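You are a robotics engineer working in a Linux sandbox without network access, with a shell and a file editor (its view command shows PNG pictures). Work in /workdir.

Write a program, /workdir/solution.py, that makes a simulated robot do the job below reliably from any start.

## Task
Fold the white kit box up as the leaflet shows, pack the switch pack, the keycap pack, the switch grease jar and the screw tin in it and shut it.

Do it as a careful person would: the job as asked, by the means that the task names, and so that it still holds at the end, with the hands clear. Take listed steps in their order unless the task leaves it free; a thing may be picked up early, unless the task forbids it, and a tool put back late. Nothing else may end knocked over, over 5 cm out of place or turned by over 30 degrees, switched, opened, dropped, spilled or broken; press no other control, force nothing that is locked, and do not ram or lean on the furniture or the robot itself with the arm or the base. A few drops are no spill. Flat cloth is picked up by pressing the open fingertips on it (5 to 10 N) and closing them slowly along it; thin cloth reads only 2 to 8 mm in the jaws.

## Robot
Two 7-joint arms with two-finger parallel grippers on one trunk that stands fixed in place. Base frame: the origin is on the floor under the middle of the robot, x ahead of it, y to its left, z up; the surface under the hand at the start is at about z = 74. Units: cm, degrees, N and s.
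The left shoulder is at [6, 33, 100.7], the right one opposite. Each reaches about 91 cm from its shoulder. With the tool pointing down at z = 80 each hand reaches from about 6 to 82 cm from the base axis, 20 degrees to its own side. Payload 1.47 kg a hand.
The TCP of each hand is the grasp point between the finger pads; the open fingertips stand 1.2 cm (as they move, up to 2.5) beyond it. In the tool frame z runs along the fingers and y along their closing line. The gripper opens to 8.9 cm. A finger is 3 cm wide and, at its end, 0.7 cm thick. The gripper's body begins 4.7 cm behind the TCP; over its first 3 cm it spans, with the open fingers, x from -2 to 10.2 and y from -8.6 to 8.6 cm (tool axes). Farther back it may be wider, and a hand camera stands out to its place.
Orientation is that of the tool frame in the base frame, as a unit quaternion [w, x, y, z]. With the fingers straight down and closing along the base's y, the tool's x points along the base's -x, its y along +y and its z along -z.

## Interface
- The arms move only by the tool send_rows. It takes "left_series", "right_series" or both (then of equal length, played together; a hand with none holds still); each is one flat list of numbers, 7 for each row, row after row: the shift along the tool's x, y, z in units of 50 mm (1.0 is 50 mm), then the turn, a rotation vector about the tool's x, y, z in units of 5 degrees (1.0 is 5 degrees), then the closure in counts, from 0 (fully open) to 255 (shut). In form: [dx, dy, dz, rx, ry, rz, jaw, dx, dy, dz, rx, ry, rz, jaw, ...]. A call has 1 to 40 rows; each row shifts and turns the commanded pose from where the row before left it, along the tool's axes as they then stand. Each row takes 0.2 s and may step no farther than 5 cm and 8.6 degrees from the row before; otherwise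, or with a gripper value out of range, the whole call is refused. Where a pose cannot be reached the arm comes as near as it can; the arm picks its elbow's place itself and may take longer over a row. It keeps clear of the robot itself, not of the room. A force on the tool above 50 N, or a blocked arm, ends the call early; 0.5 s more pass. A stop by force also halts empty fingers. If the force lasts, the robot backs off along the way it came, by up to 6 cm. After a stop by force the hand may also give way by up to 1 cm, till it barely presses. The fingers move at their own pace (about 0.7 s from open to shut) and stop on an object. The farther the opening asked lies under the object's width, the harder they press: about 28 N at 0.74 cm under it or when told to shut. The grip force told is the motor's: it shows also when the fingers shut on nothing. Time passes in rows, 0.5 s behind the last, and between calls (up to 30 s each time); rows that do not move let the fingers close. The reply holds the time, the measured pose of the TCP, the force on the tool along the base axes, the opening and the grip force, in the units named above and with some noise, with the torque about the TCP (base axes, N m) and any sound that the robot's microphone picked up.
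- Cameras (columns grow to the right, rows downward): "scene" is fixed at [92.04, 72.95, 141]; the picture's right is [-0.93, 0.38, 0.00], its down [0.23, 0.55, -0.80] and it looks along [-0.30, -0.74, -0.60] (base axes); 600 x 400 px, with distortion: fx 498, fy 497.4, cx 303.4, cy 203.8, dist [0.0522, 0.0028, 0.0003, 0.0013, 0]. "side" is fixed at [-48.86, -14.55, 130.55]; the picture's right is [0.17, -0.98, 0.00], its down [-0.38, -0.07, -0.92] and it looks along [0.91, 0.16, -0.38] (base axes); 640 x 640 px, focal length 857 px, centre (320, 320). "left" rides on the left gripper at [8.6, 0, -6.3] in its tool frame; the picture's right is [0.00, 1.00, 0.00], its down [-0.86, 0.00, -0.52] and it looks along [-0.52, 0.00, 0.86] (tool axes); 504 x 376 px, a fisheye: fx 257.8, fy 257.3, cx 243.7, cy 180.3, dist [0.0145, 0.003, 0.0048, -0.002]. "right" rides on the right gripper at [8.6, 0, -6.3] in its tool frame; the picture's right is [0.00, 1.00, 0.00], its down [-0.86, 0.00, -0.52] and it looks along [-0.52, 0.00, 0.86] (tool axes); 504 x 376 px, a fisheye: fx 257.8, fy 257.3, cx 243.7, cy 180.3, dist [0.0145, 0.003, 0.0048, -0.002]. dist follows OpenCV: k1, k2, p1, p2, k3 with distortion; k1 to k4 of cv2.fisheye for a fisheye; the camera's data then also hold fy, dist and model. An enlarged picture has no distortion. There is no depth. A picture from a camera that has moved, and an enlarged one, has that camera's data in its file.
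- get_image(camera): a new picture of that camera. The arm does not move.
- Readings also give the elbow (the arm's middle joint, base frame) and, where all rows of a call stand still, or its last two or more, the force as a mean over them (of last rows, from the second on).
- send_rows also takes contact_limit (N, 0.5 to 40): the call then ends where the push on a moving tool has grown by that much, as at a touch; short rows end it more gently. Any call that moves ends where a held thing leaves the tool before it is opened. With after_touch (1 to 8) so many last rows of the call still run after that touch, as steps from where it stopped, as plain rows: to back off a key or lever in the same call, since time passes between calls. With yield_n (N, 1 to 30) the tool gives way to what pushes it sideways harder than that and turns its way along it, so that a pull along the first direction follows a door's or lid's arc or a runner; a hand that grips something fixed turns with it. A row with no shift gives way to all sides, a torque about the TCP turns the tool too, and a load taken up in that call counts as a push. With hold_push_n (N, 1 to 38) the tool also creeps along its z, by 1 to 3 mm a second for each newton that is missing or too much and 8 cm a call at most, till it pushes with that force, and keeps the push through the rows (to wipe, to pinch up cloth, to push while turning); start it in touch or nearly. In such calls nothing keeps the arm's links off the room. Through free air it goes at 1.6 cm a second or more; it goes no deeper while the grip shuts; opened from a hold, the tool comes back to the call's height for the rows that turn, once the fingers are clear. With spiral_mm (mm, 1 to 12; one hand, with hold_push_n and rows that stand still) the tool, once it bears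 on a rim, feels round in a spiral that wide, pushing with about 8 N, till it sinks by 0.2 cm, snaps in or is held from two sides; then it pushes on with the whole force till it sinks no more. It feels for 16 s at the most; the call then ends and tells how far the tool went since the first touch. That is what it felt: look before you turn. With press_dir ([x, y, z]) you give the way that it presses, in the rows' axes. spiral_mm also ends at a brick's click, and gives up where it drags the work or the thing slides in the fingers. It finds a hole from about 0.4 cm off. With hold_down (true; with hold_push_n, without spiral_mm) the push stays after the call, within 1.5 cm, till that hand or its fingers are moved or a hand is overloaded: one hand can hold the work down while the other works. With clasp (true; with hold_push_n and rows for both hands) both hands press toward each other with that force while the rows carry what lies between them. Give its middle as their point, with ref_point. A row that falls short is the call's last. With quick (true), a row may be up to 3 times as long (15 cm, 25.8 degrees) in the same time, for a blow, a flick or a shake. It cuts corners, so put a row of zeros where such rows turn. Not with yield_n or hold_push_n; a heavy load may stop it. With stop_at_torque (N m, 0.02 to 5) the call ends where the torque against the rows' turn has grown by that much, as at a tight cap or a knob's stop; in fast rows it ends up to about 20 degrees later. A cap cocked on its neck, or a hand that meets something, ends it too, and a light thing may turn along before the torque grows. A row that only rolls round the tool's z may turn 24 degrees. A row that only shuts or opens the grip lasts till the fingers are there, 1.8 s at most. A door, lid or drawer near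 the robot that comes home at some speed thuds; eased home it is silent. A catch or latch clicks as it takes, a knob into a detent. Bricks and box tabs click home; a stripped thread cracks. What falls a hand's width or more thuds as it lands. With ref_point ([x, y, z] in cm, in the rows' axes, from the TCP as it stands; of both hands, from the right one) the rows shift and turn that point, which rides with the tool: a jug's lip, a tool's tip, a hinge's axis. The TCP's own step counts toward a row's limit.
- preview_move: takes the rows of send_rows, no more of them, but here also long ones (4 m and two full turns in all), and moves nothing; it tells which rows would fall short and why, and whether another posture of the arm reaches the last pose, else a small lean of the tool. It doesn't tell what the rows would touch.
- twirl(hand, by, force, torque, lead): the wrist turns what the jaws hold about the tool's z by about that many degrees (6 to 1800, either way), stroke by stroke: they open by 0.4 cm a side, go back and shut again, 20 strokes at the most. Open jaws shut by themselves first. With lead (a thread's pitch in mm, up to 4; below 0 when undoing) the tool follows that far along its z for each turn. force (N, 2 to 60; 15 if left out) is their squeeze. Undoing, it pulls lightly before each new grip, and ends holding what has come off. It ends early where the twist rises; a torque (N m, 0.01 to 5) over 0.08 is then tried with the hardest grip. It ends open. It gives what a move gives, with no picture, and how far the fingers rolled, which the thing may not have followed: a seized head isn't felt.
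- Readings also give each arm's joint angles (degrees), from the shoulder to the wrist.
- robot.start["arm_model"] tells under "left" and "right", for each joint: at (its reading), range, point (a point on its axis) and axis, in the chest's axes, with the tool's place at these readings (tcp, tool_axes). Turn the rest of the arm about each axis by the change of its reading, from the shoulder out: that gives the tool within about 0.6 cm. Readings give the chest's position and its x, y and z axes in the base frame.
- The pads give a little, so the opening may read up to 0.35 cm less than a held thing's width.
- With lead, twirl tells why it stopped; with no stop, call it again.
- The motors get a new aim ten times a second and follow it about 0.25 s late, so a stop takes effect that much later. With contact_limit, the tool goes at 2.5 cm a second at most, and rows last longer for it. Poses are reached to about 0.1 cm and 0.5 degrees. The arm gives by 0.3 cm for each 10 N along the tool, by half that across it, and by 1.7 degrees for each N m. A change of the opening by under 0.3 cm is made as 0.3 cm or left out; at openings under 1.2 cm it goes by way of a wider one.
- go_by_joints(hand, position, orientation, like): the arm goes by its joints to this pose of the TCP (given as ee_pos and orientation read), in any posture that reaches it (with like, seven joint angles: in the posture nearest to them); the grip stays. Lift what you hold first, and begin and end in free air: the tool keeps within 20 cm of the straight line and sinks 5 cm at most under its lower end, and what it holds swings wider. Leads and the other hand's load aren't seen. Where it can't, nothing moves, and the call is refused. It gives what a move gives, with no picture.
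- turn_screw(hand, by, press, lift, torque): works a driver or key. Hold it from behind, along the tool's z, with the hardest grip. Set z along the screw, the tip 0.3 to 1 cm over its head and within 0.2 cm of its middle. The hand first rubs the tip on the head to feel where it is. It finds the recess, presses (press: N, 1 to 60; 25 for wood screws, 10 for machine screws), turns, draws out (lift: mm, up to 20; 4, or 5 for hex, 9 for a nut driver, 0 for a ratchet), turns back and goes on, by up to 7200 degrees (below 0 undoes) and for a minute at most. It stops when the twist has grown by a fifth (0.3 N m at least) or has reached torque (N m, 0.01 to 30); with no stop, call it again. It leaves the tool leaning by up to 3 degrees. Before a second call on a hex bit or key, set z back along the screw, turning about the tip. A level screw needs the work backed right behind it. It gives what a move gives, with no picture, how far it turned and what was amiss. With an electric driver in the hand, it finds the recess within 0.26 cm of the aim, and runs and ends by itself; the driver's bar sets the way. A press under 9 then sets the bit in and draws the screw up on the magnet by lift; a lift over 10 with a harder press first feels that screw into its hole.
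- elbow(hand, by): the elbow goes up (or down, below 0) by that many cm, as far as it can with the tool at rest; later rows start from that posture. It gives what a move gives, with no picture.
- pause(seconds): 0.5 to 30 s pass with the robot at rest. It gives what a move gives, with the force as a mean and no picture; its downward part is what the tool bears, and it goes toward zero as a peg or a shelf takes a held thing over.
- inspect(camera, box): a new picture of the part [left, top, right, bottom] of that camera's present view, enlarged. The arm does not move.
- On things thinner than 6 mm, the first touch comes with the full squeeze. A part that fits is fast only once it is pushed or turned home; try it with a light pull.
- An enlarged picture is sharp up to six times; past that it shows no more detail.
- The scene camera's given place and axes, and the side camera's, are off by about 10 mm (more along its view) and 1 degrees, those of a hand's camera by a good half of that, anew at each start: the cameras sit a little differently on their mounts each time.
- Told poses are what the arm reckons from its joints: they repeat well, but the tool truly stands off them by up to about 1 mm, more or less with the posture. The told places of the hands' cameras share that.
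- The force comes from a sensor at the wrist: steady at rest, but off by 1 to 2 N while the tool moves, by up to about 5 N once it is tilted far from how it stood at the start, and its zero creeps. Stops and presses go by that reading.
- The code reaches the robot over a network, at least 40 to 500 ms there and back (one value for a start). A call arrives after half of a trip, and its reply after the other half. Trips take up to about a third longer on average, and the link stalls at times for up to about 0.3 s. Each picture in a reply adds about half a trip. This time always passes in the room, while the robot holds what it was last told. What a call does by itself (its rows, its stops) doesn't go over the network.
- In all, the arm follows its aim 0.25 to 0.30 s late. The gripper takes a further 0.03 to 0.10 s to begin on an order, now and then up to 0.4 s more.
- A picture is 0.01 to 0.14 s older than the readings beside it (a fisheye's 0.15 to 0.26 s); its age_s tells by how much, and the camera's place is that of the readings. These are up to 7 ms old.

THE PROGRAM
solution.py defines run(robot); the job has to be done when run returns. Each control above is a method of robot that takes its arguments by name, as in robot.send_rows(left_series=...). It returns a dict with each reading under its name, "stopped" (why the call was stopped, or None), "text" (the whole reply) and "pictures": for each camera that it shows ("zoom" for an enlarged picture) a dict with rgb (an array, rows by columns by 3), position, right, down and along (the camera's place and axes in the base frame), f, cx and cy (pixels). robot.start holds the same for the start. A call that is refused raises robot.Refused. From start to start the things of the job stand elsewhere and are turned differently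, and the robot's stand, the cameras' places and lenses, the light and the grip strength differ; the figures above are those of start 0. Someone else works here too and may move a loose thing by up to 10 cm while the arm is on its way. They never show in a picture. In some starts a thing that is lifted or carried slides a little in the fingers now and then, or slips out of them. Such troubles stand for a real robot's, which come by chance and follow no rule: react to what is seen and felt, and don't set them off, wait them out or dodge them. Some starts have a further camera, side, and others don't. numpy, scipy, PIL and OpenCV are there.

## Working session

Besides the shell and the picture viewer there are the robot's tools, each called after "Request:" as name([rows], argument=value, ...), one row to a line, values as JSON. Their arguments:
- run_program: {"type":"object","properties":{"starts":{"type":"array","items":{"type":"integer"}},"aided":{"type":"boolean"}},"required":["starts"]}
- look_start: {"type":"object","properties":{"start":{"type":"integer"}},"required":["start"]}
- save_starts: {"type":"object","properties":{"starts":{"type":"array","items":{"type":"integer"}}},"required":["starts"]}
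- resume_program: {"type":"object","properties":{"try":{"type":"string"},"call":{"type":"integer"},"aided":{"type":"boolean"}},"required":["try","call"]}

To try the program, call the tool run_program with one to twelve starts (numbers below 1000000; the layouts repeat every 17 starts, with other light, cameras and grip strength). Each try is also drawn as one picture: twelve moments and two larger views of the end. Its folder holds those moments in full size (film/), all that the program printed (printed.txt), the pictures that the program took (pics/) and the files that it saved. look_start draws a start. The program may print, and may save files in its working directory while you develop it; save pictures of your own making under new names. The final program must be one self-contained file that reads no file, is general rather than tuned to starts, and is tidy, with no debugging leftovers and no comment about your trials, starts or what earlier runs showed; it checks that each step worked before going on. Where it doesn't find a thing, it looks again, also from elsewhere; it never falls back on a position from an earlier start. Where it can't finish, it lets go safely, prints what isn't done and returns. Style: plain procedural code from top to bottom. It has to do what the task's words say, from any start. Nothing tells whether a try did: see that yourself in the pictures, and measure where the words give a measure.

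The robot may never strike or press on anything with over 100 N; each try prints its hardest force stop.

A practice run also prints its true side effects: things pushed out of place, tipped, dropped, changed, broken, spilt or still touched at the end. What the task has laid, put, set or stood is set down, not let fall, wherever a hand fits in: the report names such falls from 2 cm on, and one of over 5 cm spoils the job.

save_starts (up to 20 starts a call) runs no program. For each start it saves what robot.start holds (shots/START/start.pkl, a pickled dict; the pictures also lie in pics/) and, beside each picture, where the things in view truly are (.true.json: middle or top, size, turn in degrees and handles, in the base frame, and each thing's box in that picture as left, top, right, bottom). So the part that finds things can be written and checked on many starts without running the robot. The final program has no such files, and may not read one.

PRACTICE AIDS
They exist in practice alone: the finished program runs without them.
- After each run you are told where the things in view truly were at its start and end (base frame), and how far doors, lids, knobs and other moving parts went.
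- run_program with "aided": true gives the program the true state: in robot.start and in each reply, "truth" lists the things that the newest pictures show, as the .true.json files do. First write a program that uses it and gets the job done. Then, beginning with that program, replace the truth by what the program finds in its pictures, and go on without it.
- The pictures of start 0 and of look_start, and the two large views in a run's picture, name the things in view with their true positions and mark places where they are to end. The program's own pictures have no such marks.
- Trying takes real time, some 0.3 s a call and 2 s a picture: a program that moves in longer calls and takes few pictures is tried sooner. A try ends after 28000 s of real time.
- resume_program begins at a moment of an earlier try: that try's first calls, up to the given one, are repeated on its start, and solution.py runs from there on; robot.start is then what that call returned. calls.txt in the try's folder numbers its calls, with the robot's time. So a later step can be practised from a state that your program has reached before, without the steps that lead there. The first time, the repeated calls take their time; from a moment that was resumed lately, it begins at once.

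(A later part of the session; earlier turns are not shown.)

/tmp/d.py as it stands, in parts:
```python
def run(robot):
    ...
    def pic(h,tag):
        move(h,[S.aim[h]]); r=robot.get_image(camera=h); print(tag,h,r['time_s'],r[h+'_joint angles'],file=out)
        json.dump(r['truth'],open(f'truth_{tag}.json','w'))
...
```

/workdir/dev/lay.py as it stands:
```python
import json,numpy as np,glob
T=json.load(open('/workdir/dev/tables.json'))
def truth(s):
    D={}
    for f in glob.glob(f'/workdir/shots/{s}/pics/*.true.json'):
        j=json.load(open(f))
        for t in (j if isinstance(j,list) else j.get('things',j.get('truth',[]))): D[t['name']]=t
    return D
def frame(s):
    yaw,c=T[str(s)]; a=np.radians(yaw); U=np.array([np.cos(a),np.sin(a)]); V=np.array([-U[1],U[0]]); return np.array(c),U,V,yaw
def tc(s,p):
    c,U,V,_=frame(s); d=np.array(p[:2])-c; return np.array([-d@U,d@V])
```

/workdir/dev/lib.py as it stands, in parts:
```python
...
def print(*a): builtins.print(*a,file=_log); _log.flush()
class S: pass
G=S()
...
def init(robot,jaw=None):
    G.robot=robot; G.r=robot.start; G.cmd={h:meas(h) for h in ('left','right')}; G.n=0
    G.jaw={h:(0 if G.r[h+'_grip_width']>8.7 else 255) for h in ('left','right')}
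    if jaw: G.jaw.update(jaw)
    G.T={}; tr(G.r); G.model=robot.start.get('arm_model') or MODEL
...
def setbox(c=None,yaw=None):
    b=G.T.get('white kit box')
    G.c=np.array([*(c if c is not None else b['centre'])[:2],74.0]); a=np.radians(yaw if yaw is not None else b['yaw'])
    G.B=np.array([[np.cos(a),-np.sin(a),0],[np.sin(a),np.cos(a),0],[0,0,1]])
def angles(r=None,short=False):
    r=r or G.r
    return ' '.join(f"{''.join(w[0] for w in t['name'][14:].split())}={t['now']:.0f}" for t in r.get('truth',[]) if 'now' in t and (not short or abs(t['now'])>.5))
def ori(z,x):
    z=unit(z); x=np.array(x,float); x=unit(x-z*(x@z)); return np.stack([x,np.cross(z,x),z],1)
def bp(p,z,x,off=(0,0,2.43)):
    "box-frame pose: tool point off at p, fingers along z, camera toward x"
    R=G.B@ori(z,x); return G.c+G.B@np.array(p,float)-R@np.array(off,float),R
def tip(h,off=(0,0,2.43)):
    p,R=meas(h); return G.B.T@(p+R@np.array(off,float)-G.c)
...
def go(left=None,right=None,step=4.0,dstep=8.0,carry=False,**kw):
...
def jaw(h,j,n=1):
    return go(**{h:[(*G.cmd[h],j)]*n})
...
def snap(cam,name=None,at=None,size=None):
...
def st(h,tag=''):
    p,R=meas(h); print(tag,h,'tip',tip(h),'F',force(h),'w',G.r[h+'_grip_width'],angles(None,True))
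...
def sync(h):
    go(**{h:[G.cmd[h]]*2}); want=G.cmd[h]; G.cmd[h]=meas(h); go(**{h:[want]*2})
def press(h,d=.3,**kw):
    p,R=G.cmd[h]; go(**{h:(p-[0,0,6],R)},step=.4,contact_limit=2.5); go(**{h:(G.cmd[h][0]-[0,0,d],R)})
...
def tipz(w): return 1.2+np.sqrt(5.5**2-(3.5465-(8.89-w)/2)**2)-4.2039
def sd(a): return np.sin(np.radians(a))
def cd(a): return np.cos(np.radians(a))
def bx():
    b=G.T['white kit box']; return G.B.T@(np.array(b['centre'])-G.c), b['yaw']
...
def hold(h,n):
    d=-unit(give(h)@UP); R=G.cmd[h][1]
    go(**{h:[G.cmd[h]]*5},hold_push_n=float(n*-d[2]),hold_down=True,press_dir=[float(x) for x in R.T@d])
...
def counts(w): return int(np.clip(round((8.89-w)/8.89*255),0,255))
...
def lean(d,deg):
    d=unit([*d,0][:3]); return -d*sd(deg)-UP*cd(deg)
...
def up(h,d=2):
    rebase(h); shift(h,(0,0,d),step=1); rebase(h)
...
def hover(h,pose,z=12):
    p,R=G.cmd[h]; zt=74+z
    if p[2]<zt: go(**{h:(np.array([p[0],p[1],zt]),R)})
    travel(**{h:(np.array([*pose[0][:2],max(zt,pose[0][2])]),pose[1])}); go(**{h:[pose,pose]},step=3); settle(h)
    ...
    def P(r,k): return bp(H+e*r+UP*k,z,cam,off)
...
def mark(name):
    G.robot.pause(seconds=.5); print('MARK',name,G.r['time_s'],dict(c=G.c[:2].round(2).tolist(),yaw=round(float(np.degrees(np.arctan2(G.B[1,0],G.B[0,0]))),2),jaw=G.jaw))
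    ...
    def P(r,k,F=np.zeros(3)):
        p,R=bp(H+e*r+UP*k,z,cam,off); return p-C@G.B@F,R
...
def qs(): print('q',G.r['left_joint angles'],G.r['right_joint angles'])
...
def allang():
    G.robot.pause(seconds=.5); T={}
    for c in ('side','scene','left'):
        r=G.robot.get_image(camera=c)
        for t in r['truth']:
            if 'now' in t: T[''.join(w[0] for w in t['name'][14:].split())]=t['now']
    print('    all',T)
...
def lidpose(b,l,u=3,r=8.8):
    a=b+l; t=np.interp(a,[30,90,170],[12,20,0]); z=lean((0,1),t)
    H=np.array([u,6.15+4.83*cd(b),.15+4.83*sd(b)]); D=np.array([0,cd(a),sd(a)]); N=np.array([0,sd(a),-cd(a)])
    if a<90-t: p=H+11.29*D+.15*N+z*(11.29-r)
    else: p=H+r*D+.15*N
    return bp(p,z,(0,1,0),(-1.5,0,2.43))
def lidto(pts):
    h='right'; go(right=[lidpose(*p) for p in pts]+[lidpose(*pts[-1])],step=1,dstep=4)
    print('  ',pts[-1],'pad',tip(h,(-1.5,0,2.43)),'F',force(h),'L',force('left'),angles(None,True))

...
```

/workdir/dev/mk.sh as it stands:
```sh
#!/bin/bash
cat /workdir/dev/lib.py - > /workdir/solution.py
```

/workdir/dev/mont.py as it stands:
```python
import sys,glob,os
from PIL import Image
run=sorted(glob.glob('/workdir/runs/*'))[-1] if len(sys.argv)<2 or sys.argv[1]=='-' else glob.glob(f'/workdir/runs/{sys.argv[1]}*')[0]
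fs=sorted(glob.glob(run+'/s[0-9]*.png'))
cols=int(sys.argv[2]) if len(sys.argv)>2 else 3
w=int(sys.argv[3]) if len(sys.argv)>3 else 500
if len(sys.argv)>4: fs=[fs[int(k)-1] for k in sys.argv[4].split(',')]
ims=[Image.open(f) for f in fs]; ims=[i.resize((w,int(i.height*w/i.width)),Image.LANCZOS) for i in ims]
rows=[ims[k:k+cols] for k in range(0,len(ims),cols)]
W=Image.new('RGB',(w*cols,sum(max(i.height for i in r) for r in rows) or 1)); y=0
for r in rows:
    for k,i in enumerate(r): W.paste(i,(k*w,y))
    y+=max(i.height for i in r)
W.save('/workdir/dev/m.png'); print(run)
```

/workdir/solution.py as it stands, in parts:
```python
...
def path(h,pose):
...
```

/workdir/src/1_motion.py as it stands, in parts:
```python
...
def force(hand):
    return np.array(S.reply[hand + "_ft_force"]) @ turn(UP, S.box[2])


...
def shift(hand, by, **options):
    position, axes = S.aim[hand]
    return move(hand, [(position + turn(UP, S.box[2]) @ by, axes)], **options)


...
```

Request:
resume_program(try="033_start7", call=149, aided=true)

```text
start 7: the program ran to its end; ended at 527 s after 153 calls; force stops 0; side effects: parts box roll is still touched; parts box lid is still touched; parts box flap is still touched; picture: runs/046_start7/film.png
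truly, at the start (base frame, cm): white kit box middle [44.2, -10.4, 74.1], turned -136.0 degrees; switch pack middle [61.3, 1.4, 74.9], turned -37.0 degrees; white kit box inside top [44.3, -10.5, 74.3], turned -136.0 degrees; keycap pack middle [64.4, 8.9, 74.8], turned 129.0 degrees; switch grease jar middle [72.3, 13.4, 75.0], turned -65.0 degrees; screw tin middle [78.7, 18.2, 74.8], turned -49.0 degrees; white kit box right back ear middle [41.2, -25.3, 74.1], turned to 0.0 degrees (shut 90.0, open 0.0); white kit box back wall middle [50.2, -16.5, 74.1], turned to -0.0 degrees (shut 90.0, open 0.0); white kit box right side middle [35.2, -19.2, 74.1], turned to 0.0 degrees (shut 90.0, open 0.0); white kit box right lid wing middle [47.8, -30.5, 74.1], turned to 0.0 degrees (shut 90.0, open 0.0); white kit box lid middle [55.8, -22.3, 74.1], turned to -0.0 degrees (shut 90.0, open 0.0); white kit box front wall middle [38.2, -4.3, 74.1], turned to -0.0 degrees (shut 90.0, open 0.0); white kit box right front ear middle [29.1, -12.9, 74.1], turned to -0.0 degrees (shut 90.0, open 0.0); white kit box wall top middle [36.3, -2.3, 74.1], turned to -0.0 degrees (shut 90.0, open 0.0); white kit box left back ear middle [59.1, -7.7, 74.1], turned to 0.0 degrees (shut 90.0, open 0.0); white kit box left side middle [53.2, -1.6, 74.1], turned to 0.0 degrees (shut 90.0, open 0.0)
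truly, at the end (base frame, cm): white kit box middle [40.0, -10.4, 74.2], turned -136.0 degrees; switch pack middle [61.3, 1.4, 74.9], turned -37.0 degrees; keycap pack middle [64.4, 8.9, 74.8], turned 129.0 degrees; switch grease jar middle [72.3, 13.4, 75.0], turned -65.0 degrees; screw tin middle [78.7, 18.2, 74.8], turned -49.0 degrees; white kit box lid middle [40.9, -11.3, 82.2], turned to 55.2 degrees (shut 90.0, open 0.0); white kit box left front ear middle [41.2, -1.1, 76.6], turned to 89.6 degrees (shut 90.0, open 0.0); white kit box wall top middle [35.9, -6.1, 79.0], turned to 80.5 degrees (shut 90.0, open 0.0); white kit box lid flap middle [36.6, -6.8, 84.2], turned to 69.0 degrees (shut 90.0, open 0.0); white kit box front wall middle [35.7, -5.9, 76.6], turned to 89.4 degrees (shut 90.0, open 0.0); white kit box inner wall middle [36.2, -6.4, 76.7], turned to 98.5 degrees (shut 90.0, open 0.0); white kit box right lid wing middle [33.0, -17.3, 80.9], turned to 86.4 degrees (shut 90.0, open 0.0); white kit box left lid wing middle [47.2, -3.7, 80.9], turned to 86.4 degrees (shut 90.0, open 0.0); white kit box left side middle [47.4, -3.3, 76.6], turned to 88.7 degrees (shut 90.0, open 0.0); white kit box back wall middle [44.2, -14.8, 76.7], turned to 90.5 degrees (shut 90.0, open 0.0); white kit box right back ear middle [38.6, -19.7, 76.7], turned to 90.2 degrees (shut 90.0, open 0.0)
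truly, parts that move: white kit box right back ear turns from 90 (shut) to 0 (open) degrees: 0 at the start, 0 to 168.7 on the way, 90.2 at the end; white kit box back wall turns from 90 (shut) to 0 (open) degrees: -0 at the start, -0.1 to 90.5 on the way, 90.5 at the end; white kit box right side turns from 90 (shut) to 0 (open) degrees: 0 at the start, 0 to 88.7 on the way, 88.7 at the end; white kit box right lid wing turns from 90 (shut) to 0 (open) degrees: 0 at the start, 0 to 156.1 on the way, 86.4 at the end; white kit box lid turns from 90 (shut) to 0 (open) degrees: -0 at the start, -9 to 55.2 on the way, 55.2 at the end; white kit box front wall turns from 90 (shut) to 0 (open) degrees: -0 at the start, -0 to 89.5 on the way, 89.4 at the end; white kit box right front ear turns from 90 (shut) to 0 (open) degrees: -0 at the start, -0 to 89.6 on the way, 89.6 at the end; white kit box wall top turns from 90 (shut) to 0 (open) degrees: -0 at the start, -0 to 80.5 on the way, 80.5 at the end
```

```bash
cd /workdir; tail -14 runs/046_start7/log.txt | cut -c1-220; grep pause runs/046_start7/calls.txt | tail -7; python3 dev/mont.py - 2 600 2,3
```

```text
q [121.5, 32.8, -72.9, 136.3, 64.3, 32.0, 134.5] [1.3, -32.4, 18.1, 160.5, -5.0, 36.4, 62.6]
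q [121.5, 32.8, -72.9, 136.2, 64.3, 32.0, 134.6] [-2.6, 20.0, 4.0, 116.4, 8.9, 52.4, 40.9]
   (62, 0) pad [ 2.98 13.2  11.91] F [-0.36  0.91 -0.4 ] L [ 0.37 -1.2  16.7 ] lf=70 lfe=90 wt=80 l=3 fw=90 iw=98 rlw=82 ls=89 rfe=90 bw=59
   (73, 22) pad [ 2.98  7.01 13.49] F [-0.79  1.33  0.  ] L [ 0.38 -1.9  16.5 ] lfe=90 lf=70 l=6 wt=80 fw=90 iw=98 rlw=82 ls=89 bw=82 rbe=90
   (82, 46) pad [ 3.03  1.66 11.93] F [-0.59  1.97  1.6 ] L [ 0.08 -0.92 16.5 ] lfe=90 l=32 wt=80 lf=70 fw=90 iw=98 rlw=82 ls=89 llw=82 bw=90
    all {'lfe': 89.6, 'l': 31.8, 'wt': 80.5, 'lf': 70.1, 'fw': 89.5, 'iw': 98.5, 'rlw': 81.7, 'ls': 88.7, 'llw': 82.2, 'bw': 90.5}
   (84, 57) pad [ 2.99 -0.03 10.57] F [-0.59  1.69  0.7 ] L [ 0.3  -1.41 16.1 ] l=47 lfe=90 wt=80 lf=70 fw=90 iw=98 rlw=85 llw=85 ls=89 bw=90
snap 2 141 l=47 lfe=90 wt=80 lf=70 fw=90 iw=98 rlw=85 llw=85 ls=89 bw=90
    all {'l': 46.9, 'lfe': 89.6, 'wt': 80.5, 'lf': 70.1, 'fw': 89.5, 'iw': 98.5, 'rlw': 84.9, 'llw': 84.9, 'ls': 88.7, 'bw': 90.5}
MARK a 519.0 {'c': [40.0, -10.55], 'yaw': -135.7, 'jaw': {'left': 255, 'right': 255}}
   (85, 66) pad [ 2.97 -0.69  9.63] F [2.6  6.96 6.6 ] L [-0.34 -1.21 15.6 ] l=55 lfe=90 wt=80 lf=69 fw=89 iw=98 rlw=86 llw=86 ls=89 bw=90
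snap 3 151 l=55 lfe=90 wt=80 lf=69 fw=89 iw=98 rlw=86 llw=86 ls=89 bw=90
    all {'l': 55.2, 'lfe': 89.6, 'wt': 80.5, 'lf': 69.1, 'fw': 89.4, 'iw': 98.5, 'rlw': 86.4, 'llw': 86.4, 'ls': 88.7, 'bw': 90.5}
MARK near 523.6 {'c': [40.0, -10.55], 'yaw': -135.7, 'jaw': {'left': 255, 'right': 255}}
265 486.4 s pause
269 488.2 s pause
285 516.8 s pause
291 520.5 s pause
295 522.3 s pause
298 525.1 s pause
302 526.9 s pause
/workdir/runs/046_start7
```

View /workdir/dev/m.png

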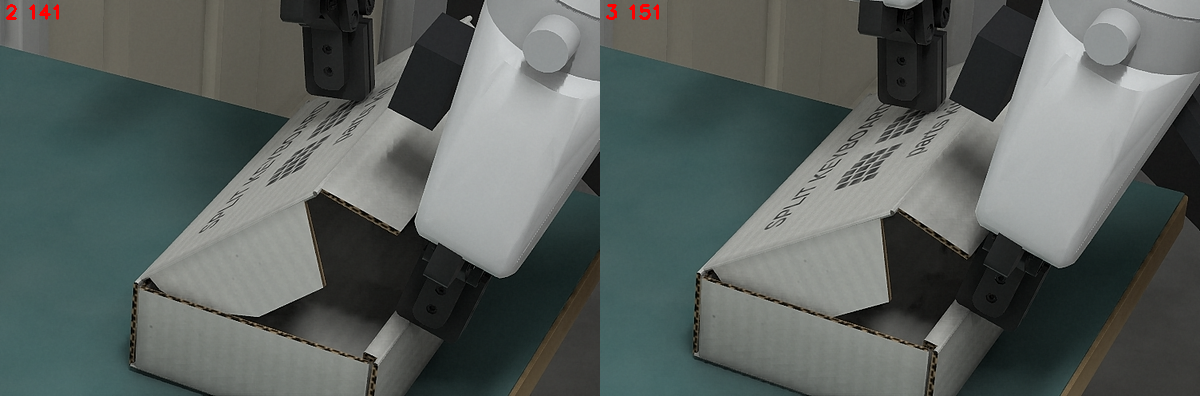

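```bash
cd /workdir; dev/mk.sh <<'EOF'
def run(robot):
    init(robot,dict(left=255,right=255)); setbox((40.0,-10.55),-135.7)
    off=(-1.5,0,2.43)
    def L(v,z=5.6,l=15): return bp((-6,v,z),lean((0,-1),l),(0,-1,0),off)
    up('left',.8); go(left=L(-8,5.8)); sync('left'); allang(); print(bx())
    lidto([(86,62),(87,66)]); snap('scene','154',(0,-2,6),30); allang(); print(bx())
    go(left=[L(-4.9)]*2,step=.5); print('L',tip('left',off),force('left')); snap('scene','push',(0,-2,6),30); allang(); print(bx())
    go(right=[lidpose(88,l) for l in (68,72,76,78,80)],step=.4,contact_limit=12); st('right','in'); print('L',tip('left',off),force('left')); snap('scene','168',(0,-2,6),24); allang()
    shift('left',(0,-3,1)); shift('left',(-3,-3,6))
    go(right=[lidpose(90,l) for l in (80,84,88,92)],step=.4,contact_limit=12); st('right','shut'); allang()
    shift('right',(0,0,-1),step=.2,contact_limit=10); st('right','home'); allang(); mark('home')
    up('right',2); allang(); up('right',6); snap('scene','free',(0,0,6),36); allang(); robot.pause(seconds=10); allang()
EOF
```

```text
(no output)
```

Request:
resume_program(try="046_start7", call=295, aided=true)

```text
start 7: the program ran to its end; ended at 571 s after 55 calls; force stops 0; side effects: parts box flap is still touched; picture: runs/047_start7/film.png
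truly, at the start (base frame, cm): white kit box middle [44.2, -10.4, 74.1], turned -136.0 degrees; switch pack middle [61.3, 1.4, 74.9], turned -37.0 degrees; white kit box inside top [44.3, -10.5, 74.3], turned -136.0 degrees; keycap pack middle [64.4, 8.9, 74.8], turned 129.0 degrees; switch grease jar middle [72.3, 13.4, 75.0], turned -65.0 degrees; screw tin middle [78.7, 18.2, 74.8], turned -49.0 degrees; white kit box right back ear middle [41.2, -25.3, 74.1], turned to 0.0 degrees (shut 90.0, open 0.0); white kit box back wall middle [50.2, -16.5, 74.1], turned to -0.0 degrees (shut 90.0, open 0.0); white kit box right side middle [35.2, -19.2, 74.1], turned to 0.0 degrees (shut 90.0, open 0.0); white kit box right lid wing middle [47.8, -30.5, 74.1], turned to 0.0 degrees (shut 90.0, open 0.0); white kit box lid middle [55.8, -22.3, 74.1], turned to -0.0 degrees (shut 90.0, open 0.0); white kit box front wall middle [38.2, -4.3, 74.1], turned to -0.0 degrees (shut 90.0, open 0.0); white kit box right front ear middle [29.1, -12.9, 74.1], turned to -0.0 degrees (shut 90.0, open 0.0); white kit box wall top middle [36.3, -2.3, 74.1], turned to -0.0 degrees (shut 90.0, open 0.0); white kit box left back ear middle [59.1, -7.7, 74.1], turned to 0.0 degrees (shut 90.0, open 0.0); white kit box left side middle [53.2, -1.6, 74.1], turned to 0.0 degrees (shut 90.0, open 0.0)
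truly, at the end (base frame, cm): white kit box middle [39.8, -11.3, 74.1], turned -156.0 degrees; switch pack middle [61.3, 1.4, 74.9], turned -37.0 degrees; white kit box inside top [39.8, -11.4, 74.3], turned -156.0 degrees; keycap pack middle [64.4, 8.9, 74.8], turned 129.0 degrees; switch grease jar middle [72.3, 13.4, 75.0], turned -65.0 degrees; screw tin middle [78.7, 18.2, 74.8], turned -49.0 degrees; white kit box lid flap middle [39.0, -9.4, 87.3], turned to 44.4 degrees (shut 90.0, open 0.0); white kit box lid middle [41.3, -14.7, 83.0], turned to 57.9 degrees (shut 90.0, open 0.0); white kit box right lid wing middle [31.6, -17.3, 82.0], turned to 84.5 degrees (shut 90.0, open 0.0); white kit box wall top middle [37.4, -5.9, 79.0], turned to 80.5 degrees (shut 90.0, open 0.0); white kit box inner wall middle [37.6, -6.3, 76.7], turned to 98.5 degrees (shut 90.0, open 0.0); white kit box front wall middle [37.3, -5.6, 76.6], turned to 89.5 degrees (shut 90.0, open 0.0); white kit box left lid wing middle [49.7, -9.4, 82.0], turned to 84.5 degrees (shut 90.0, open 0.0); white kit box right side middle [30.4, -15.3, 76.6], turned to 88.9 degrees (shut 90.0, open 0.0); white kit box right back ear middle [35.3, -19.7, 76.6], turned to 88.3 degrees (shut 90.0, open 0.0); white kit box back wall middle [42.5, -17.5, 76.5], turned to 73.9 degrees (shut 90.0, open 0.0)
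truly, parts that move: white kit box right back ear turns from 90 (shut) to 0 (open) degrees: 0 at the start, 0 to 168.7 on the way, 88.3 at the end; white kit box back wall turns from 90 (shut) to 0 (open) degrees: -0 at the start, -0.1 to 90.5 on the way, 73.9 at the end; white kit box right side turns from 90 (shut) to 0 (open) degrees: 0 at the start, 0 to 89 on the way, 88.9 at the end; white kit box right lid wing turns from 90 (shut) to 0 (open) degrees: 0 at the start, 0 to 156.1 on the way, 84.5 at the end; white kit box lid turns from 90 (shut) to 0 (open) degrees: -0 at the start, -9 to 86.1 on the way, 57.9 at the end; white kit box front wall turns from 90 (shut) to 0 (open) degrees: -0 at the start, -0 to 89.5 on the way, 89.5 at the end; white kit box right front ear turns from 90 (shut) to 0 (open) degrees: -0 at the start, -0 to 89.6 on the way, 89.6 at the end; white kit box wall top turns from 90 (shut) to 0 (open) degrees: -0 at the start, -0 to 80.5 on the way, 80.5 at the end
```

```bash
cd /workdir; cat runs/047_start7/log.txt | cut -c1-220; python3 dev/mont.py - 2 600
```

```text
    all {'l': 45.1, 'lfe': 89.6, 'lf': 70.1, 'wt': 80.5, 'fw': 89.5, 'rlw': 84.3, 'iw': 98.5, 'llw': 84.3, 'bw': 90.5, 'rbe': 90.2}
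(array([-0.03, -0.46,  0.1 ]), -137.0)
   (87, 66) pad [ 2.98 -1.4   9.11] F [-1.43  1.26  1.5 ] L [ 0.07 -0.07 -0.5 ] l=59 lfe=90 lf=70 wt=80 fw=90 rlw=87 iw=98 bw=90 llw=87 rbe=90
snap 1 154 l=59 lfe=90 lf=70 wt=80 fw=90 rlw=87 iw=98 bw=90 llw=87 rbe=90
    all {'l': 58.8, 'lfe': 89.6, 'lf': 70.1, 'wt': 80.5, 'fw': 89.5, 'rlw': 86.6, 'iw': 98.5, 'bw': 90.5, 'llw': 86.6, 'rbe': 90.2}
(array([ 0.04, -0.67,  0.1 ]), -138.0)
L [-6.06 -5.07  5.52] [-1.88 -2.64 -2.2 ]
snap 2 push l=58 lfe=90 wt=80 lf=77 fw=90 iw=98 rlw=86 llw=86 ls=89 bw=90
    all {'l': 58.0, 'lfe': 89.6, 'wt': 80.5, 'lf': 76.9, 'fw': 89.5, 'iw': 98.5, 'rlw': 86.5, 'llw': 86.5, 'ls': 88.7, 'bw': 90.5}
(array([ 0.25, -0.17,  0.1 ]), -144.0)
in right tip [ 3.04 -0.81  6.92] F [0.35 0.5  2.1 ] w 0.0 l=76 lf=66 wt=80 fw=90 lfe=90 iw=98 rlw=87 bw=90 rfe=90 rs=89
L [-5.96 -4.91  5.65] [-0.35 -0.36 -0.6 ]
snap 3 168 l=76 lf=66 wt=80 fw=90 lfe=90 iw=98 rlw=87 bw=90 rfe=90 rs=89
    all {'l': 76.2, 'lf': 65.7, 'wt': 80.5, 'fw': 89.5, 'lfe': 89.6, 'iw': 98.5, 'rlw': 87.2, 'bw': 90.5, 'rfe': 89.6, 'rs': 88.7}
shut right tip [ 2.94 -1.15  5.68] F [0.48 0.93 3.7 ] w 0.0 l=85 wt=80 lf=31 iw=98 fw=90 rlw=88 rfe=90 bw=90 rs=89 rbe=90
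    all {'l': 85.1, 'wt': 80.5, 'lf': 33.3, 'iw': 98.5, 'fw': 89.5, 'rlw': 87.5, 'rfe': 89.6, 'bw': 90.5, 'rs': 88.9, 'rbe': 90.0}
home right tip [ 2.98 -1.23  5.59] F [0.62 1.21 4.5 ] w 0.0 l=86 wt=80 lf=24 iw=98 fw=90 rlw=88 rfe=90 bw=90 rs=89 rbe=90
    all {'l': 85.9, 'wt': 80.5, 'lf': 25.3, 'iw': 98.5, 'fw': 89.5, 'rlw': 87.5, 'rfe': 89.6, 'bw': 90.5, 'rs': 89.0, 'rbe': 90.0}
MARK home 548.1 {'c': [40.0, -10.55], 'yaw': -135.7, 'jaw': {'left': 255, 'right': 255}}
    all {'l': 76.5, 'lf': 40.2, 'wt': 80.5, 'rlw': 87.2, 'iw': 98.5, 'fw': 89.5, 'rfe': 89.6, 'bw': 87.5, 'rs': 89.0, 'rbe': 90.0}
snap 4 free lf=44 l=58 rlw=85 wt=80 iw=98 fw=90 rfe=90 llw=85 rs=89 rbe=88
    all {'lf': 44.1, 'l': 57.9, 'rlw': 84.6, 'wt': 80.5, 'iw': 98.5, 'fw': 89.5, 'rfe': 89.6, 'llw': 84.6, 'rs': 89.0, 'rbe': 88.3}
    all {'lf': 44.4, 'l': 57.9, 'rlw': 84.5, 'wt': 80.5, 'iw': 98.5, 'fw': 89.5, 'rfe': 89.6, 'llw': 84.5, 'rs': 88.9, 'rbe': 88.3}
/workdir/runs/047_start7
```

View /workdir/dev/m.png

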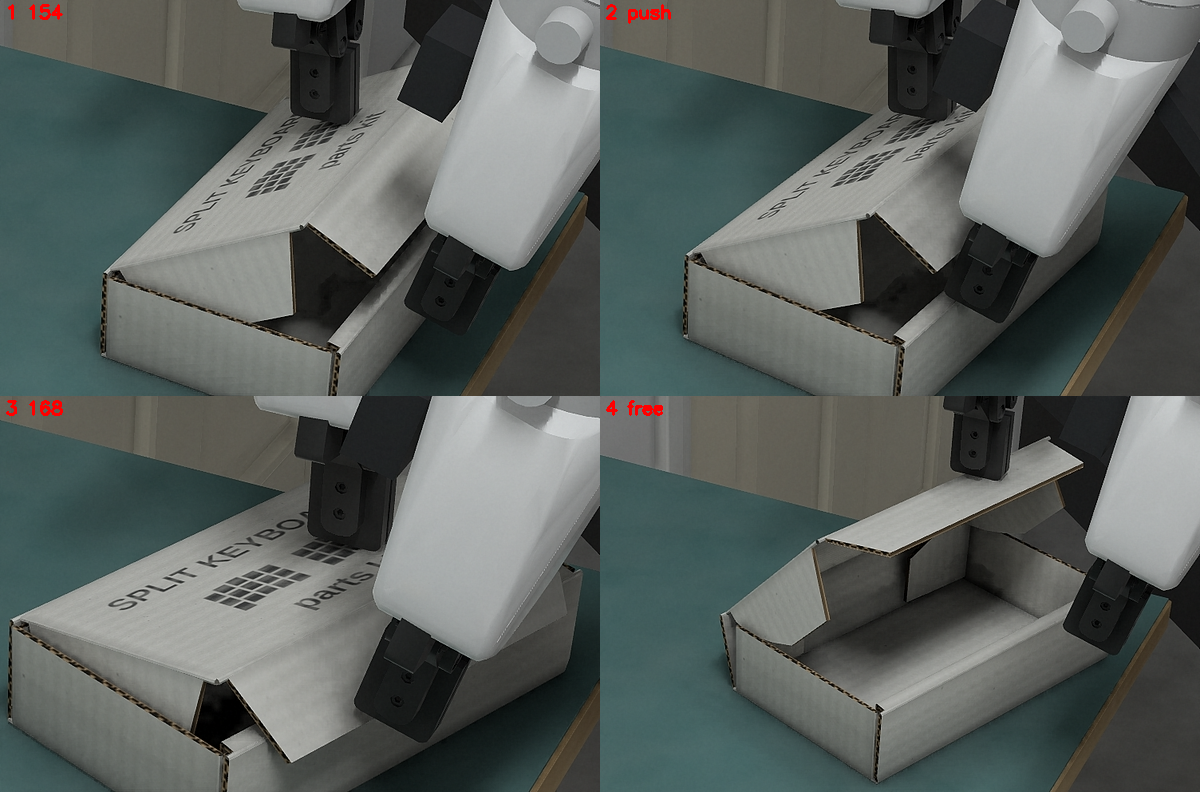

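```bash
cd /workdir; cat >> dev/lib.py <<'EOF'
def roof(b,a,t=None,w=8.89,f=None,back=3.0,s=2.6,u=4.5,side=0):
    D=lambda a:np.array([0,cd(a),sd(a)]); N=lambda a:np.array([0,sd(a),-cd(a)])
    ridge=np.array([u,6.15,.15])+4.83*D(b)+11.29*D(a); p=ridge-back*D(a)+.15*N(a)
    if f is not None:
        d=p-(ridge+s*D(a+f)+.15*N(a+f)); w=np.linalg.norm(d); t=-np.degrees(np.arctan2(d[2],d[1]))
    z=lean((0,1),t)
    if a<90-t: p=ridge+.15*N(a)+z*back
    sy=np.sign(ori(z,(1,0,0))[1,1])
    return (*bp(p,z,(1,0,0),(0,sy*w/2,tipz(w))),counts(w))
def roofto(P,tag):
    h='right'; go(right=P+P[-1:],step=1,dstep=4,carry=True)
    print('  ',tag,'F',force(h),'w',G.r[h+'_grip_width'],'L',force('left'),angles(None,True),G.r['right_joint angles'])
EOF
dev/mk.sh <<'EOF'
def run(robot):
    init(robot,dict(left=255,right=169)); setbox((40.0,-10.55),-135.7)
    h='left'; hover(h,bp((-7,-5.75,6.5),lean((-.6,-1),30),(0,-1,0),(-1.5,0,2.43)),14); press(h,.1); hold(h,18); st(h,'hold'); qs()
    jaw('right',0); p=roof(33,33,25,back=1.5); hover('right',(p[0]+G.B@[0,1.5,0],p[1]),19); qs(); snap('scene','start',(0,10,8),44)
    roofto([roof(b,b,25,back=1.5) for b in range(33,63,4)],61)
    roofto([roof(b,a,t,back=k) for b,a,t,k in ((66,68,24,1.7),(73,77,22,1.9),(81,87,20,2.2),(87,96,20,2.5),(90,105,20,2.8),(90,115,20,3),(90,125,20,3),(90,135,20,3))],135); snap('scene','135',(0,0,8),34)
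    roofto([roof(90,135,20,w) for w in np.linspace(8.89,4.8,8)]+[roof(90,135,f=72)],'roof'); snap('scene','roof',(0,0,8),34); allang()
    roofto([roof(b,a,f=f) for b,a,f in ((88,140,78),(86,145,83),(84,149,87),(82,153,90))],153); snap('scene','153',(0,-2,6),28); allang()
    roofto([roof(b,a,f=f) for b,a,f in ((80,157,93),(79,160,95),(79,163,95))],163); snap('scene','163',(0,-2,6),28); allang(); mark('in')
    roofto([roof(82,165,-15,4.2),roof(84,167,0,4.5),roof(86,170,10,4.5)],170); snap('scene','170',(0,-2,6),28); allang()
    go(right=[roof(88,a,10,4.5) for a in range(172,186,2)],step=.4,contact_limit=10); st('right','shut'); allang(); mark('home')
    up('right',2); allang(); up('right',6); up('left',8); snap('scene','free',(0,0,6),36); allang(); robot.pause(seconds=10); allang()
EOF
```

```text
(no output)
```

Request:
resume_program(try="046_start7", call=269, aided=true)

```text
start 7: the program ran to its end; ended at 564 s after 64 calls; force stops 0; side effects: none; picture: runs/048_start7/film.png
truly, at the start (base frame, cm): white kit box middle [44.2, -10.4, 74.1], turned -136.0 degrees; switch pack middle [61.3, 1.4, 74.9], turned -37.0 degrees; white kit box inside top [44.3, -10.5, 74.3], turned -136.0 degrees; keycap pack middle [64.4, 8.9, 74.8], turned 129.0 degrees; switch grease jar middle [72.3, 13.4, 75.0], turned -65.0 degrees; screw tin middle [78.7, 18.2, 74.8], turned -49.0 degrees; white kit box right back ear middle [41.2, -25.3, 74.1], turned to 0.0 degrees (shut 90.0, open 0.0); white kit box back wall middle [50.2, -16.5, 74.1], turned to -0.0 degrees (shut 90.0, open 0.0); white kit box right side middle [35.2, -19.2, 74.1], turned to 0.0 degrees (shut 90.0, open 0.0); white kit box right lid wing middle [47.8, -30.5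, 74.1], turned to 0.0 degrees (shut 90.0, open 0.0); white kit box lid middle [55.8, -22.3, 74.1], turned to -0.0 degrees (shut 90.0, open 0.0); white kit box front wall middle [38.2, -4.3, 74.1], turned to -0.0 degrees (shut 90.0, open 0.0); white kit box right front ear middle [29.1, -12.9, 74.1], turned to -0.0 degrees (shut 90.0, open 0.0); white kit box wall top middle [36.3, -2.3, 74.1], turned to -0.0 degrees (shut 90.0, open 0.0); white kit box left back ear middle [59.1, -7.7, 74.1], turned to 0.0 degrees (shut 90.0, open 0.0); white kit box left side middle [53.2, -1.6, 74.1], turned to 0.0 degrees (shut 90.0, open 0.0)
truly, at the end (base frame, cm): white kit box middle [40.0, -10.4, 74.1], turned -136.0 degrees; switch pack middle [61.3, 1.4, 74.9], turned -37.0 degrees; keycap pack middle [64.4, 8.9, 74.8], turned 129.0 degrees; switch grease jar middle [72.3, 13.4, 75.0], turned -65.0 degrees; screw tin middle [78.7, 18.2, 74.8], turned -49.0 degrees; white kit box wall top middle [35.9, -6.2, 79.0], turned to 80.5 degrees (shut 90.0, open 0.0); white kit box left front ear middle [41.2, -1.2, 76.6], turned to 89.6 degrees (shut 90.0, open 0.0); white kit box lid middle [40.5, -11.0, 79.0], turned to 92.5 degrees (shut 90.0, open 0.0); white kit box lid flap middle [36.5, -6.8, 77.0], turned to 87.1 degrees (shut 90.0, open 0.0); white kit box inner wall middle [36.2, -6.5, 76.7], turned to 98.5 degrees (shut 90.0, open 0.0); white kit box front wall middle [35.7, -6.0, 76.6], turned to 89.5 degrees (shut 90.0, open 0.0); white kit box right lid wing middle [33.2, -17.5, 77.2], turned to 87.7 degrees (shut 90.0, open 0.0); white kit box left lid wing middle [47.3, -4.0, 77.2], turned to 87.7 degrees (shut 90.0, open 0.0); white kit box right side middle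 [32.7, -17.5, 76.6], turned to 89.5 degrees (shut 90.0, open 0.0); white kit box left side middle [47.3, -3.4, 76.6], turned to 89.5 degrees (shut 90.0, open 0.0); white kit box right back ear middle [38.7, -19.8, 76.6], turned to 89.4 degrees (shut 90.0, open 0.0)
truly, parts that move: white kit box right back ear turns from 90 (shut) to 0 (open) degrees: 0 at the start, 0 to 168.7 on the way, 89.4 at the end; white kit box back wall turns from 90 (shut) to 0 (open) degrees: -0 at the start, -0.1 to 84.8 on the way, 56.7 at the end; white kit box right side turns from 90 (shut) to 0 (open) degrees: 0 at the start, 0 to 89.6 on the way, 89.5 at the end; white kit box right lid wing turns from 90 (shut) to 0 (open) degrees: 0 at the start, 0 to 156.1 on the way, 87.7 at the end; white kit box lid turns from 90 (shut) to 0 (open) degrees: -0 at the start, -9 to 92.9 on the way, 92.5 at the end; white kit box front wall turns from 90 (shut) to 0 (open) degrees: -0 at the start, -0 to 89.5 on the way, 89.5 at the end; white kit box right front ear turns from 90 (shut) to 0 (open) degrees: -0 at the start, -0 to 89.6 on the way, 89.6 at the end; white kit box wall top turns from 90 (shut) to 0 (open) degrees: -0 at the start, -0 to 80.5 on the way, 80.5 at the end
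```

```bash
cd /workdir; cat runs/048_start7/log.txt | grep -v ^snap | cut -c1-240; python3 dev/mont.py - 3 500
```

```text
hold left tip [-6.82 -7.17  4.66] F [-1.41 -0.16 17.7 ] w 0.0 lfe=90 wt=80 fw=90 iw=99 rlw=82 ls=89 lf=70 lbe=90 rbe=90 rfe=90
q [105.1, 19.3, -62.8, 140.3, 90.0, 30.9, 104.3] [1.3, -32.4, 18.1, 160.6, -5.0, 36.4, 62.6]
q [105.1, 19.3, -62.8, 140.3, 90.0, 30.9, 104.3] [-9.5, 15.7, 10.9, 118.4, 16.8, 64.6, 127.4]
   61 F [ 0.35  0.5  -0.4 ] w 8.88 L [-0.82 -2.27 17.9 ] lfe=90 lf=70 rlw=82 wt=80 l=2 fw=90 iw=98 ls=89 rbe=90 bw=57 [-6.3, 2.6, 13.7, 125.9, 20.6, 68.5, 132.6]
   135 F [0.19 1.63 2.6 ] w 8.88 L [-0.91 -0.36 17.2 ] lf=70 lfe=90 wt=80 l=42 rlw=82 fw=90 iw=98 llw=82 ls=89 rfe=90 [3.3, -10.1, 23.6, 143.1, 27.9, 55.7, 144.4]
   roof F [0.06 1.2  0.8 ] w 4.56 L [-0.69 -1.42 18.1 ] lfe=90 lf=81 l=43 wt=80 rlw=83 fw=90 iw=98 llw=83 ls=89 rfe=90 [2.7, -11.9, 25.6, 144.0, 20.8, 52.1, 150.1]
    all {'lfe': 89.6, 'lf': 80.9, 'l': 43.0, 'wt': 80.5, 'rlw': 83.4, 'fw': 89.5, 'iw': 98.5, 'llw': 83.4, 'ls': 88.7, 'rfe': 89.6}
   >> ['stopped in row 9 (right hand): the held thing left the tool; the commanded pose is now the measured one']
   153 F [-1.9  -0.52  1.8 ] w 4.28 L [-1.12 -0.58 17.7 ] lfe=90 lf=105 l=60 rlw=87 wt=80 fw=90 iw=98 llw=87 rfe=90 ls=89 [-18.0, -20.0, 63.0, 150.3, 5.4, 39.1, 175.4]
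    all {'lfe': 89.6, 'lf': 104.4, 'l': 59.6, 'rlw': 86.6, 'wt': 80.5, 'fw': 89.5, 'iw': 98.5, 'llw': 86.6, 'rfe': 89.6, 'ls': 88.7}
   163 F [-1.9 -0.8  2.2] w 3.96 L [-0.7  -0.72 17.6 ] lfe=90 lf=110 wt=80 l=74 rfe=90 rlw=87 iw=98 fw=90 llw=87 rs=89 [-31.7, -35.6, 86.1, 150.1, 15.9, 37.9, 175.2]
    all {'lfe': 89.6, 'lf': 110.0, 'wt': 80.5, 'l': 73.7, 'rfe': 89.6, 'rlw': 87.0, 'iw': 98.5, 'fw': 89.5, 'llw': 87.0, 'rs': 88.7}
MARK in 529.1 {'c': [40.0, -10.55], 'yaw': -135.7, 'jaw': {'left': 255, 'right': 140}}
   170 F [-0.44  0.98  1.5 ] w 4.48 L [-0.55 -1.14 17.4 ] lfe=90 lf=98 wt=80 l=78 rfe=90 rlw=87 iw=98 fw=90 llw=87 rs=89 [-29.5, -13.4, 63.3, 147.4, 31.1, 45.0, 145.1]
    all {'lfe': 89.6, 'lf': 98.0, 'wt': 80.5, 'l': 78.5, 'rfe': 89.6, 'rlw': 87.2, 'iw': 98.5, 'fw': 89.5, 'llw': 87.2, 'rs': 88.7}
shut right tip [ 4.49 -4.13  5.  ] F [0.55 1.14 5.6 ] w 4.52 lfe=90 wt=80 rfe=90 l=93 iw=98 lf=87 fw=90 rlw=88 rs=90 ls=90
    all {'lfe': 89.6, 'wt': 80.5, 'rfe': 89.6, 'l': 92.9, 'iw': 98.5, 'lf': 87.4, 'fw': 89.5, 'rlw': 87.8, 'rs': 89.5, 'ls': 89.5}
MARK home 539.6 {'c': [40.0, -10.55], 'yaw': -135.7, 'jaw': {'left': 255, 'right': 126}}
    all {'lfe': 89.6, 'wt': 80.5, 'rfe': 89.6, 'l': 92.6, 'lf': 87.1, 'iw': 98.5, 'fw': 89.5, 'rlw': 87.7, 'rs': 89.6, 'ls': 89.6}
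    all {'wt': 80.5, 'lfe': 89.6, 'l': 92.5, 'rfe': 89.6, 'lf': 87.1, 'iw': 98.5, 'fw': 89.5, 'rlw': 87.7, 'llw': 87.7, 'rs': 89.5}
    all {'wt': 80.5, 'lfe': 89.6, 'l': 92.5, 'rfe': 89.6, 'lf': 87.1, 'iw': 98.5, 'fw': 89.5, 'rlw': 87.7, 'llw': 87.7, 'rs': 89.5}
/workdir/runs/048_start7
```

View /workdir/dev/m.png

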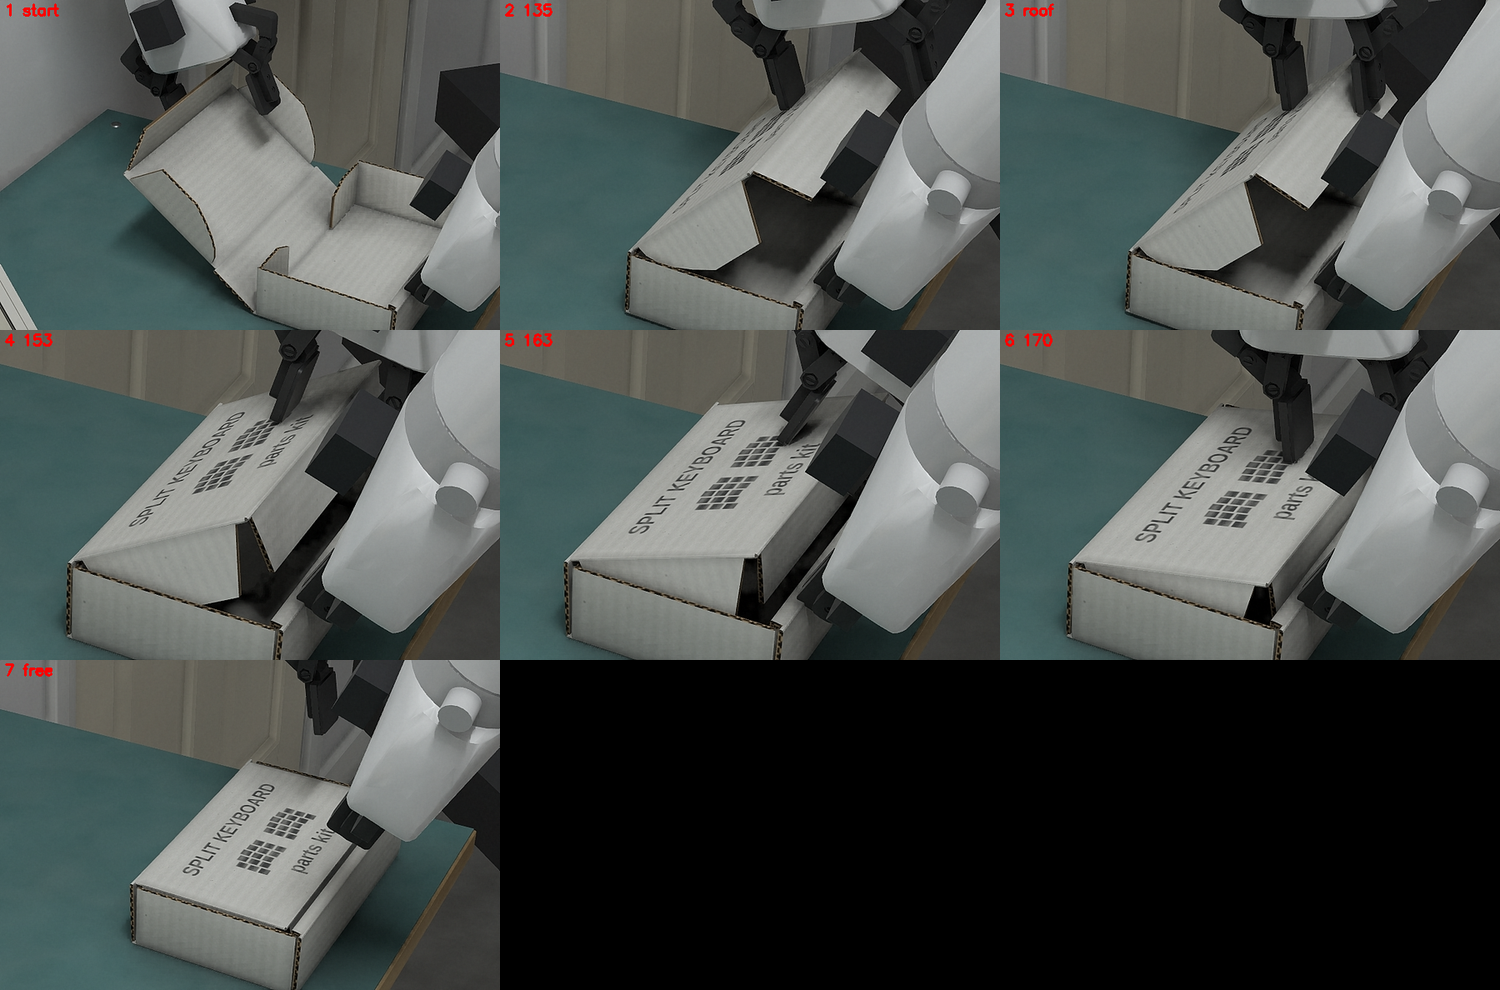

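```bash
cd /workdir; sed -i "s/print(tag,h,r\['time_s'\],r\[h+'_joint angles'\],file=out)/print(tag,h,S.reply['time_s'],S.reply[h+'_joint angles'],file=out)/" /tmp/d.py; cat src/1_motion.py /tmp/d.py > solution.py; cat dev/geom.py | head -30; python3 - <<'EOF'
import sys; sys.path.insert(0,'dev')
from lay import *
for s in range(17):
    T=truth(s); b=T['white kit box']; print(s,b['centre'],b['yaw'],[round(T[n]['centre'][2],1) for n in ('switch pack','keycap pack','switch grease jar','screw tin') if n in T], [n for n in T if not n.startswith('white kit') and n not in ('switch pack','keycap pack','switch grease jar','screw tin')])
EOF
```

```text
import pickle,json,glob,numpy as np, collections
D=collections.defaultdict(list)
for i in range(17):
    T={}
    for f in glob.glob(f'shots/{i}/pics/*.true.json'):
        for t in json.load(open(f))['things']: T[t['name']]=t
    b=T['white kit box']; c=np.array(b['centre']); a=np.radians(b['yaw'])
    if 'white kit box lid' in T:
        d=np.array(T['white kit box lid']['centre'])-np.array(T.get('white kit box inner wall',b)['centre']); a=np.arctan2(d[1],d[0])-np.pi/2
    R=np.array([[np.cos(a),np.sin(a),0],[-np.sin(a),np.cos(a),0],[0,0,1]])
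    for n,t in T.items():
        if 'pivot' in t:
            D[n].append(np.r_[R@(t['centre']-c),R@(t['pivot']-c),R@t['axis'],R@(t['handles'][0]-c) if 'handles' in t else [0,0,0], t['shut_open']])
        if 'leaflet' in n: print(t, R@(t['centre']-c))
    print(i, b['yaw'],[np.round((R@(T[n]['centre']-c))[:2],1).tolist() for n in ['switch pack','keycap pack','switch grease jar','screw tin']])
np.set_printoptions(precision=2,suppress=True,linewidth=200)
for n,v in D.items(): print(n.ljust(35),len(v),np.mean(v,0))
0 [52.8, -9.9, 74.1] -123.0 [74.9, 74.8, 75.0, 74.8] []
1 [57.2, -13.8, 74.1] -135.0 [74.9, 74.8, 75.0, 74.8] []
2 [57.3, -11.8, 74.1] -138.0 [74.9, 74.8, 75.0, 74.8] []
3 [54.9, -20.7, 74.1] -137.0 [74.9, 74.8, 75.0, 74.8] []
4 [44.7, -11.1, 74.1] -138.0 [74.9, 74.8, 75.0, 74.8] []
5 [53.9, -22.9, 74.1] -116.0 [74.9, 74.8, 75.0, 74.8] []
6 [41.3, -9.1, 74.1] -146.0 [74.9, 74.8, 75.0, 74.8] []
7 [44.2, -10.4, 74.1] -136.0 [74.9, 74.8, 75.0, 74.8] []
8 [50.3, -27.3, 74.1] -149.0 [74.9, 74.8, 75.0, 74.8] []
9 [53.4, -11.2, 74.1] -141.0 [74.9, 74.8, 75.0, 74.8] []
10 [51.4, -8.5, 74.1] -124.0 [74.9, 74.8, 75.0, 74.8] []
11 [52.7, -7.2, 74.1] -139.0 [74.9, 74.8, 75.0, 74.8] []
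12 [45.2, -9.0, 74.1] -112.0 [74.9, 74.8, 75.0, 74.8] []
13 [43.1, -17.9, 74.1] -80.0 [74.9, 74.8, 75.0, 74.8] ['kit box leaflet']
14 [57.4, -11.5, 74.1] -135.0 [74.9, 74.8, 75.0, 74.8] []
15 [55.5, -7.6, 74.1] -157.0 [74.9, 74.8, 75.0, 74.8] []
16 [49.4, 0.0, 74.1] -132.0 [74.9, 74.8, 75.0, 74.8] []
```

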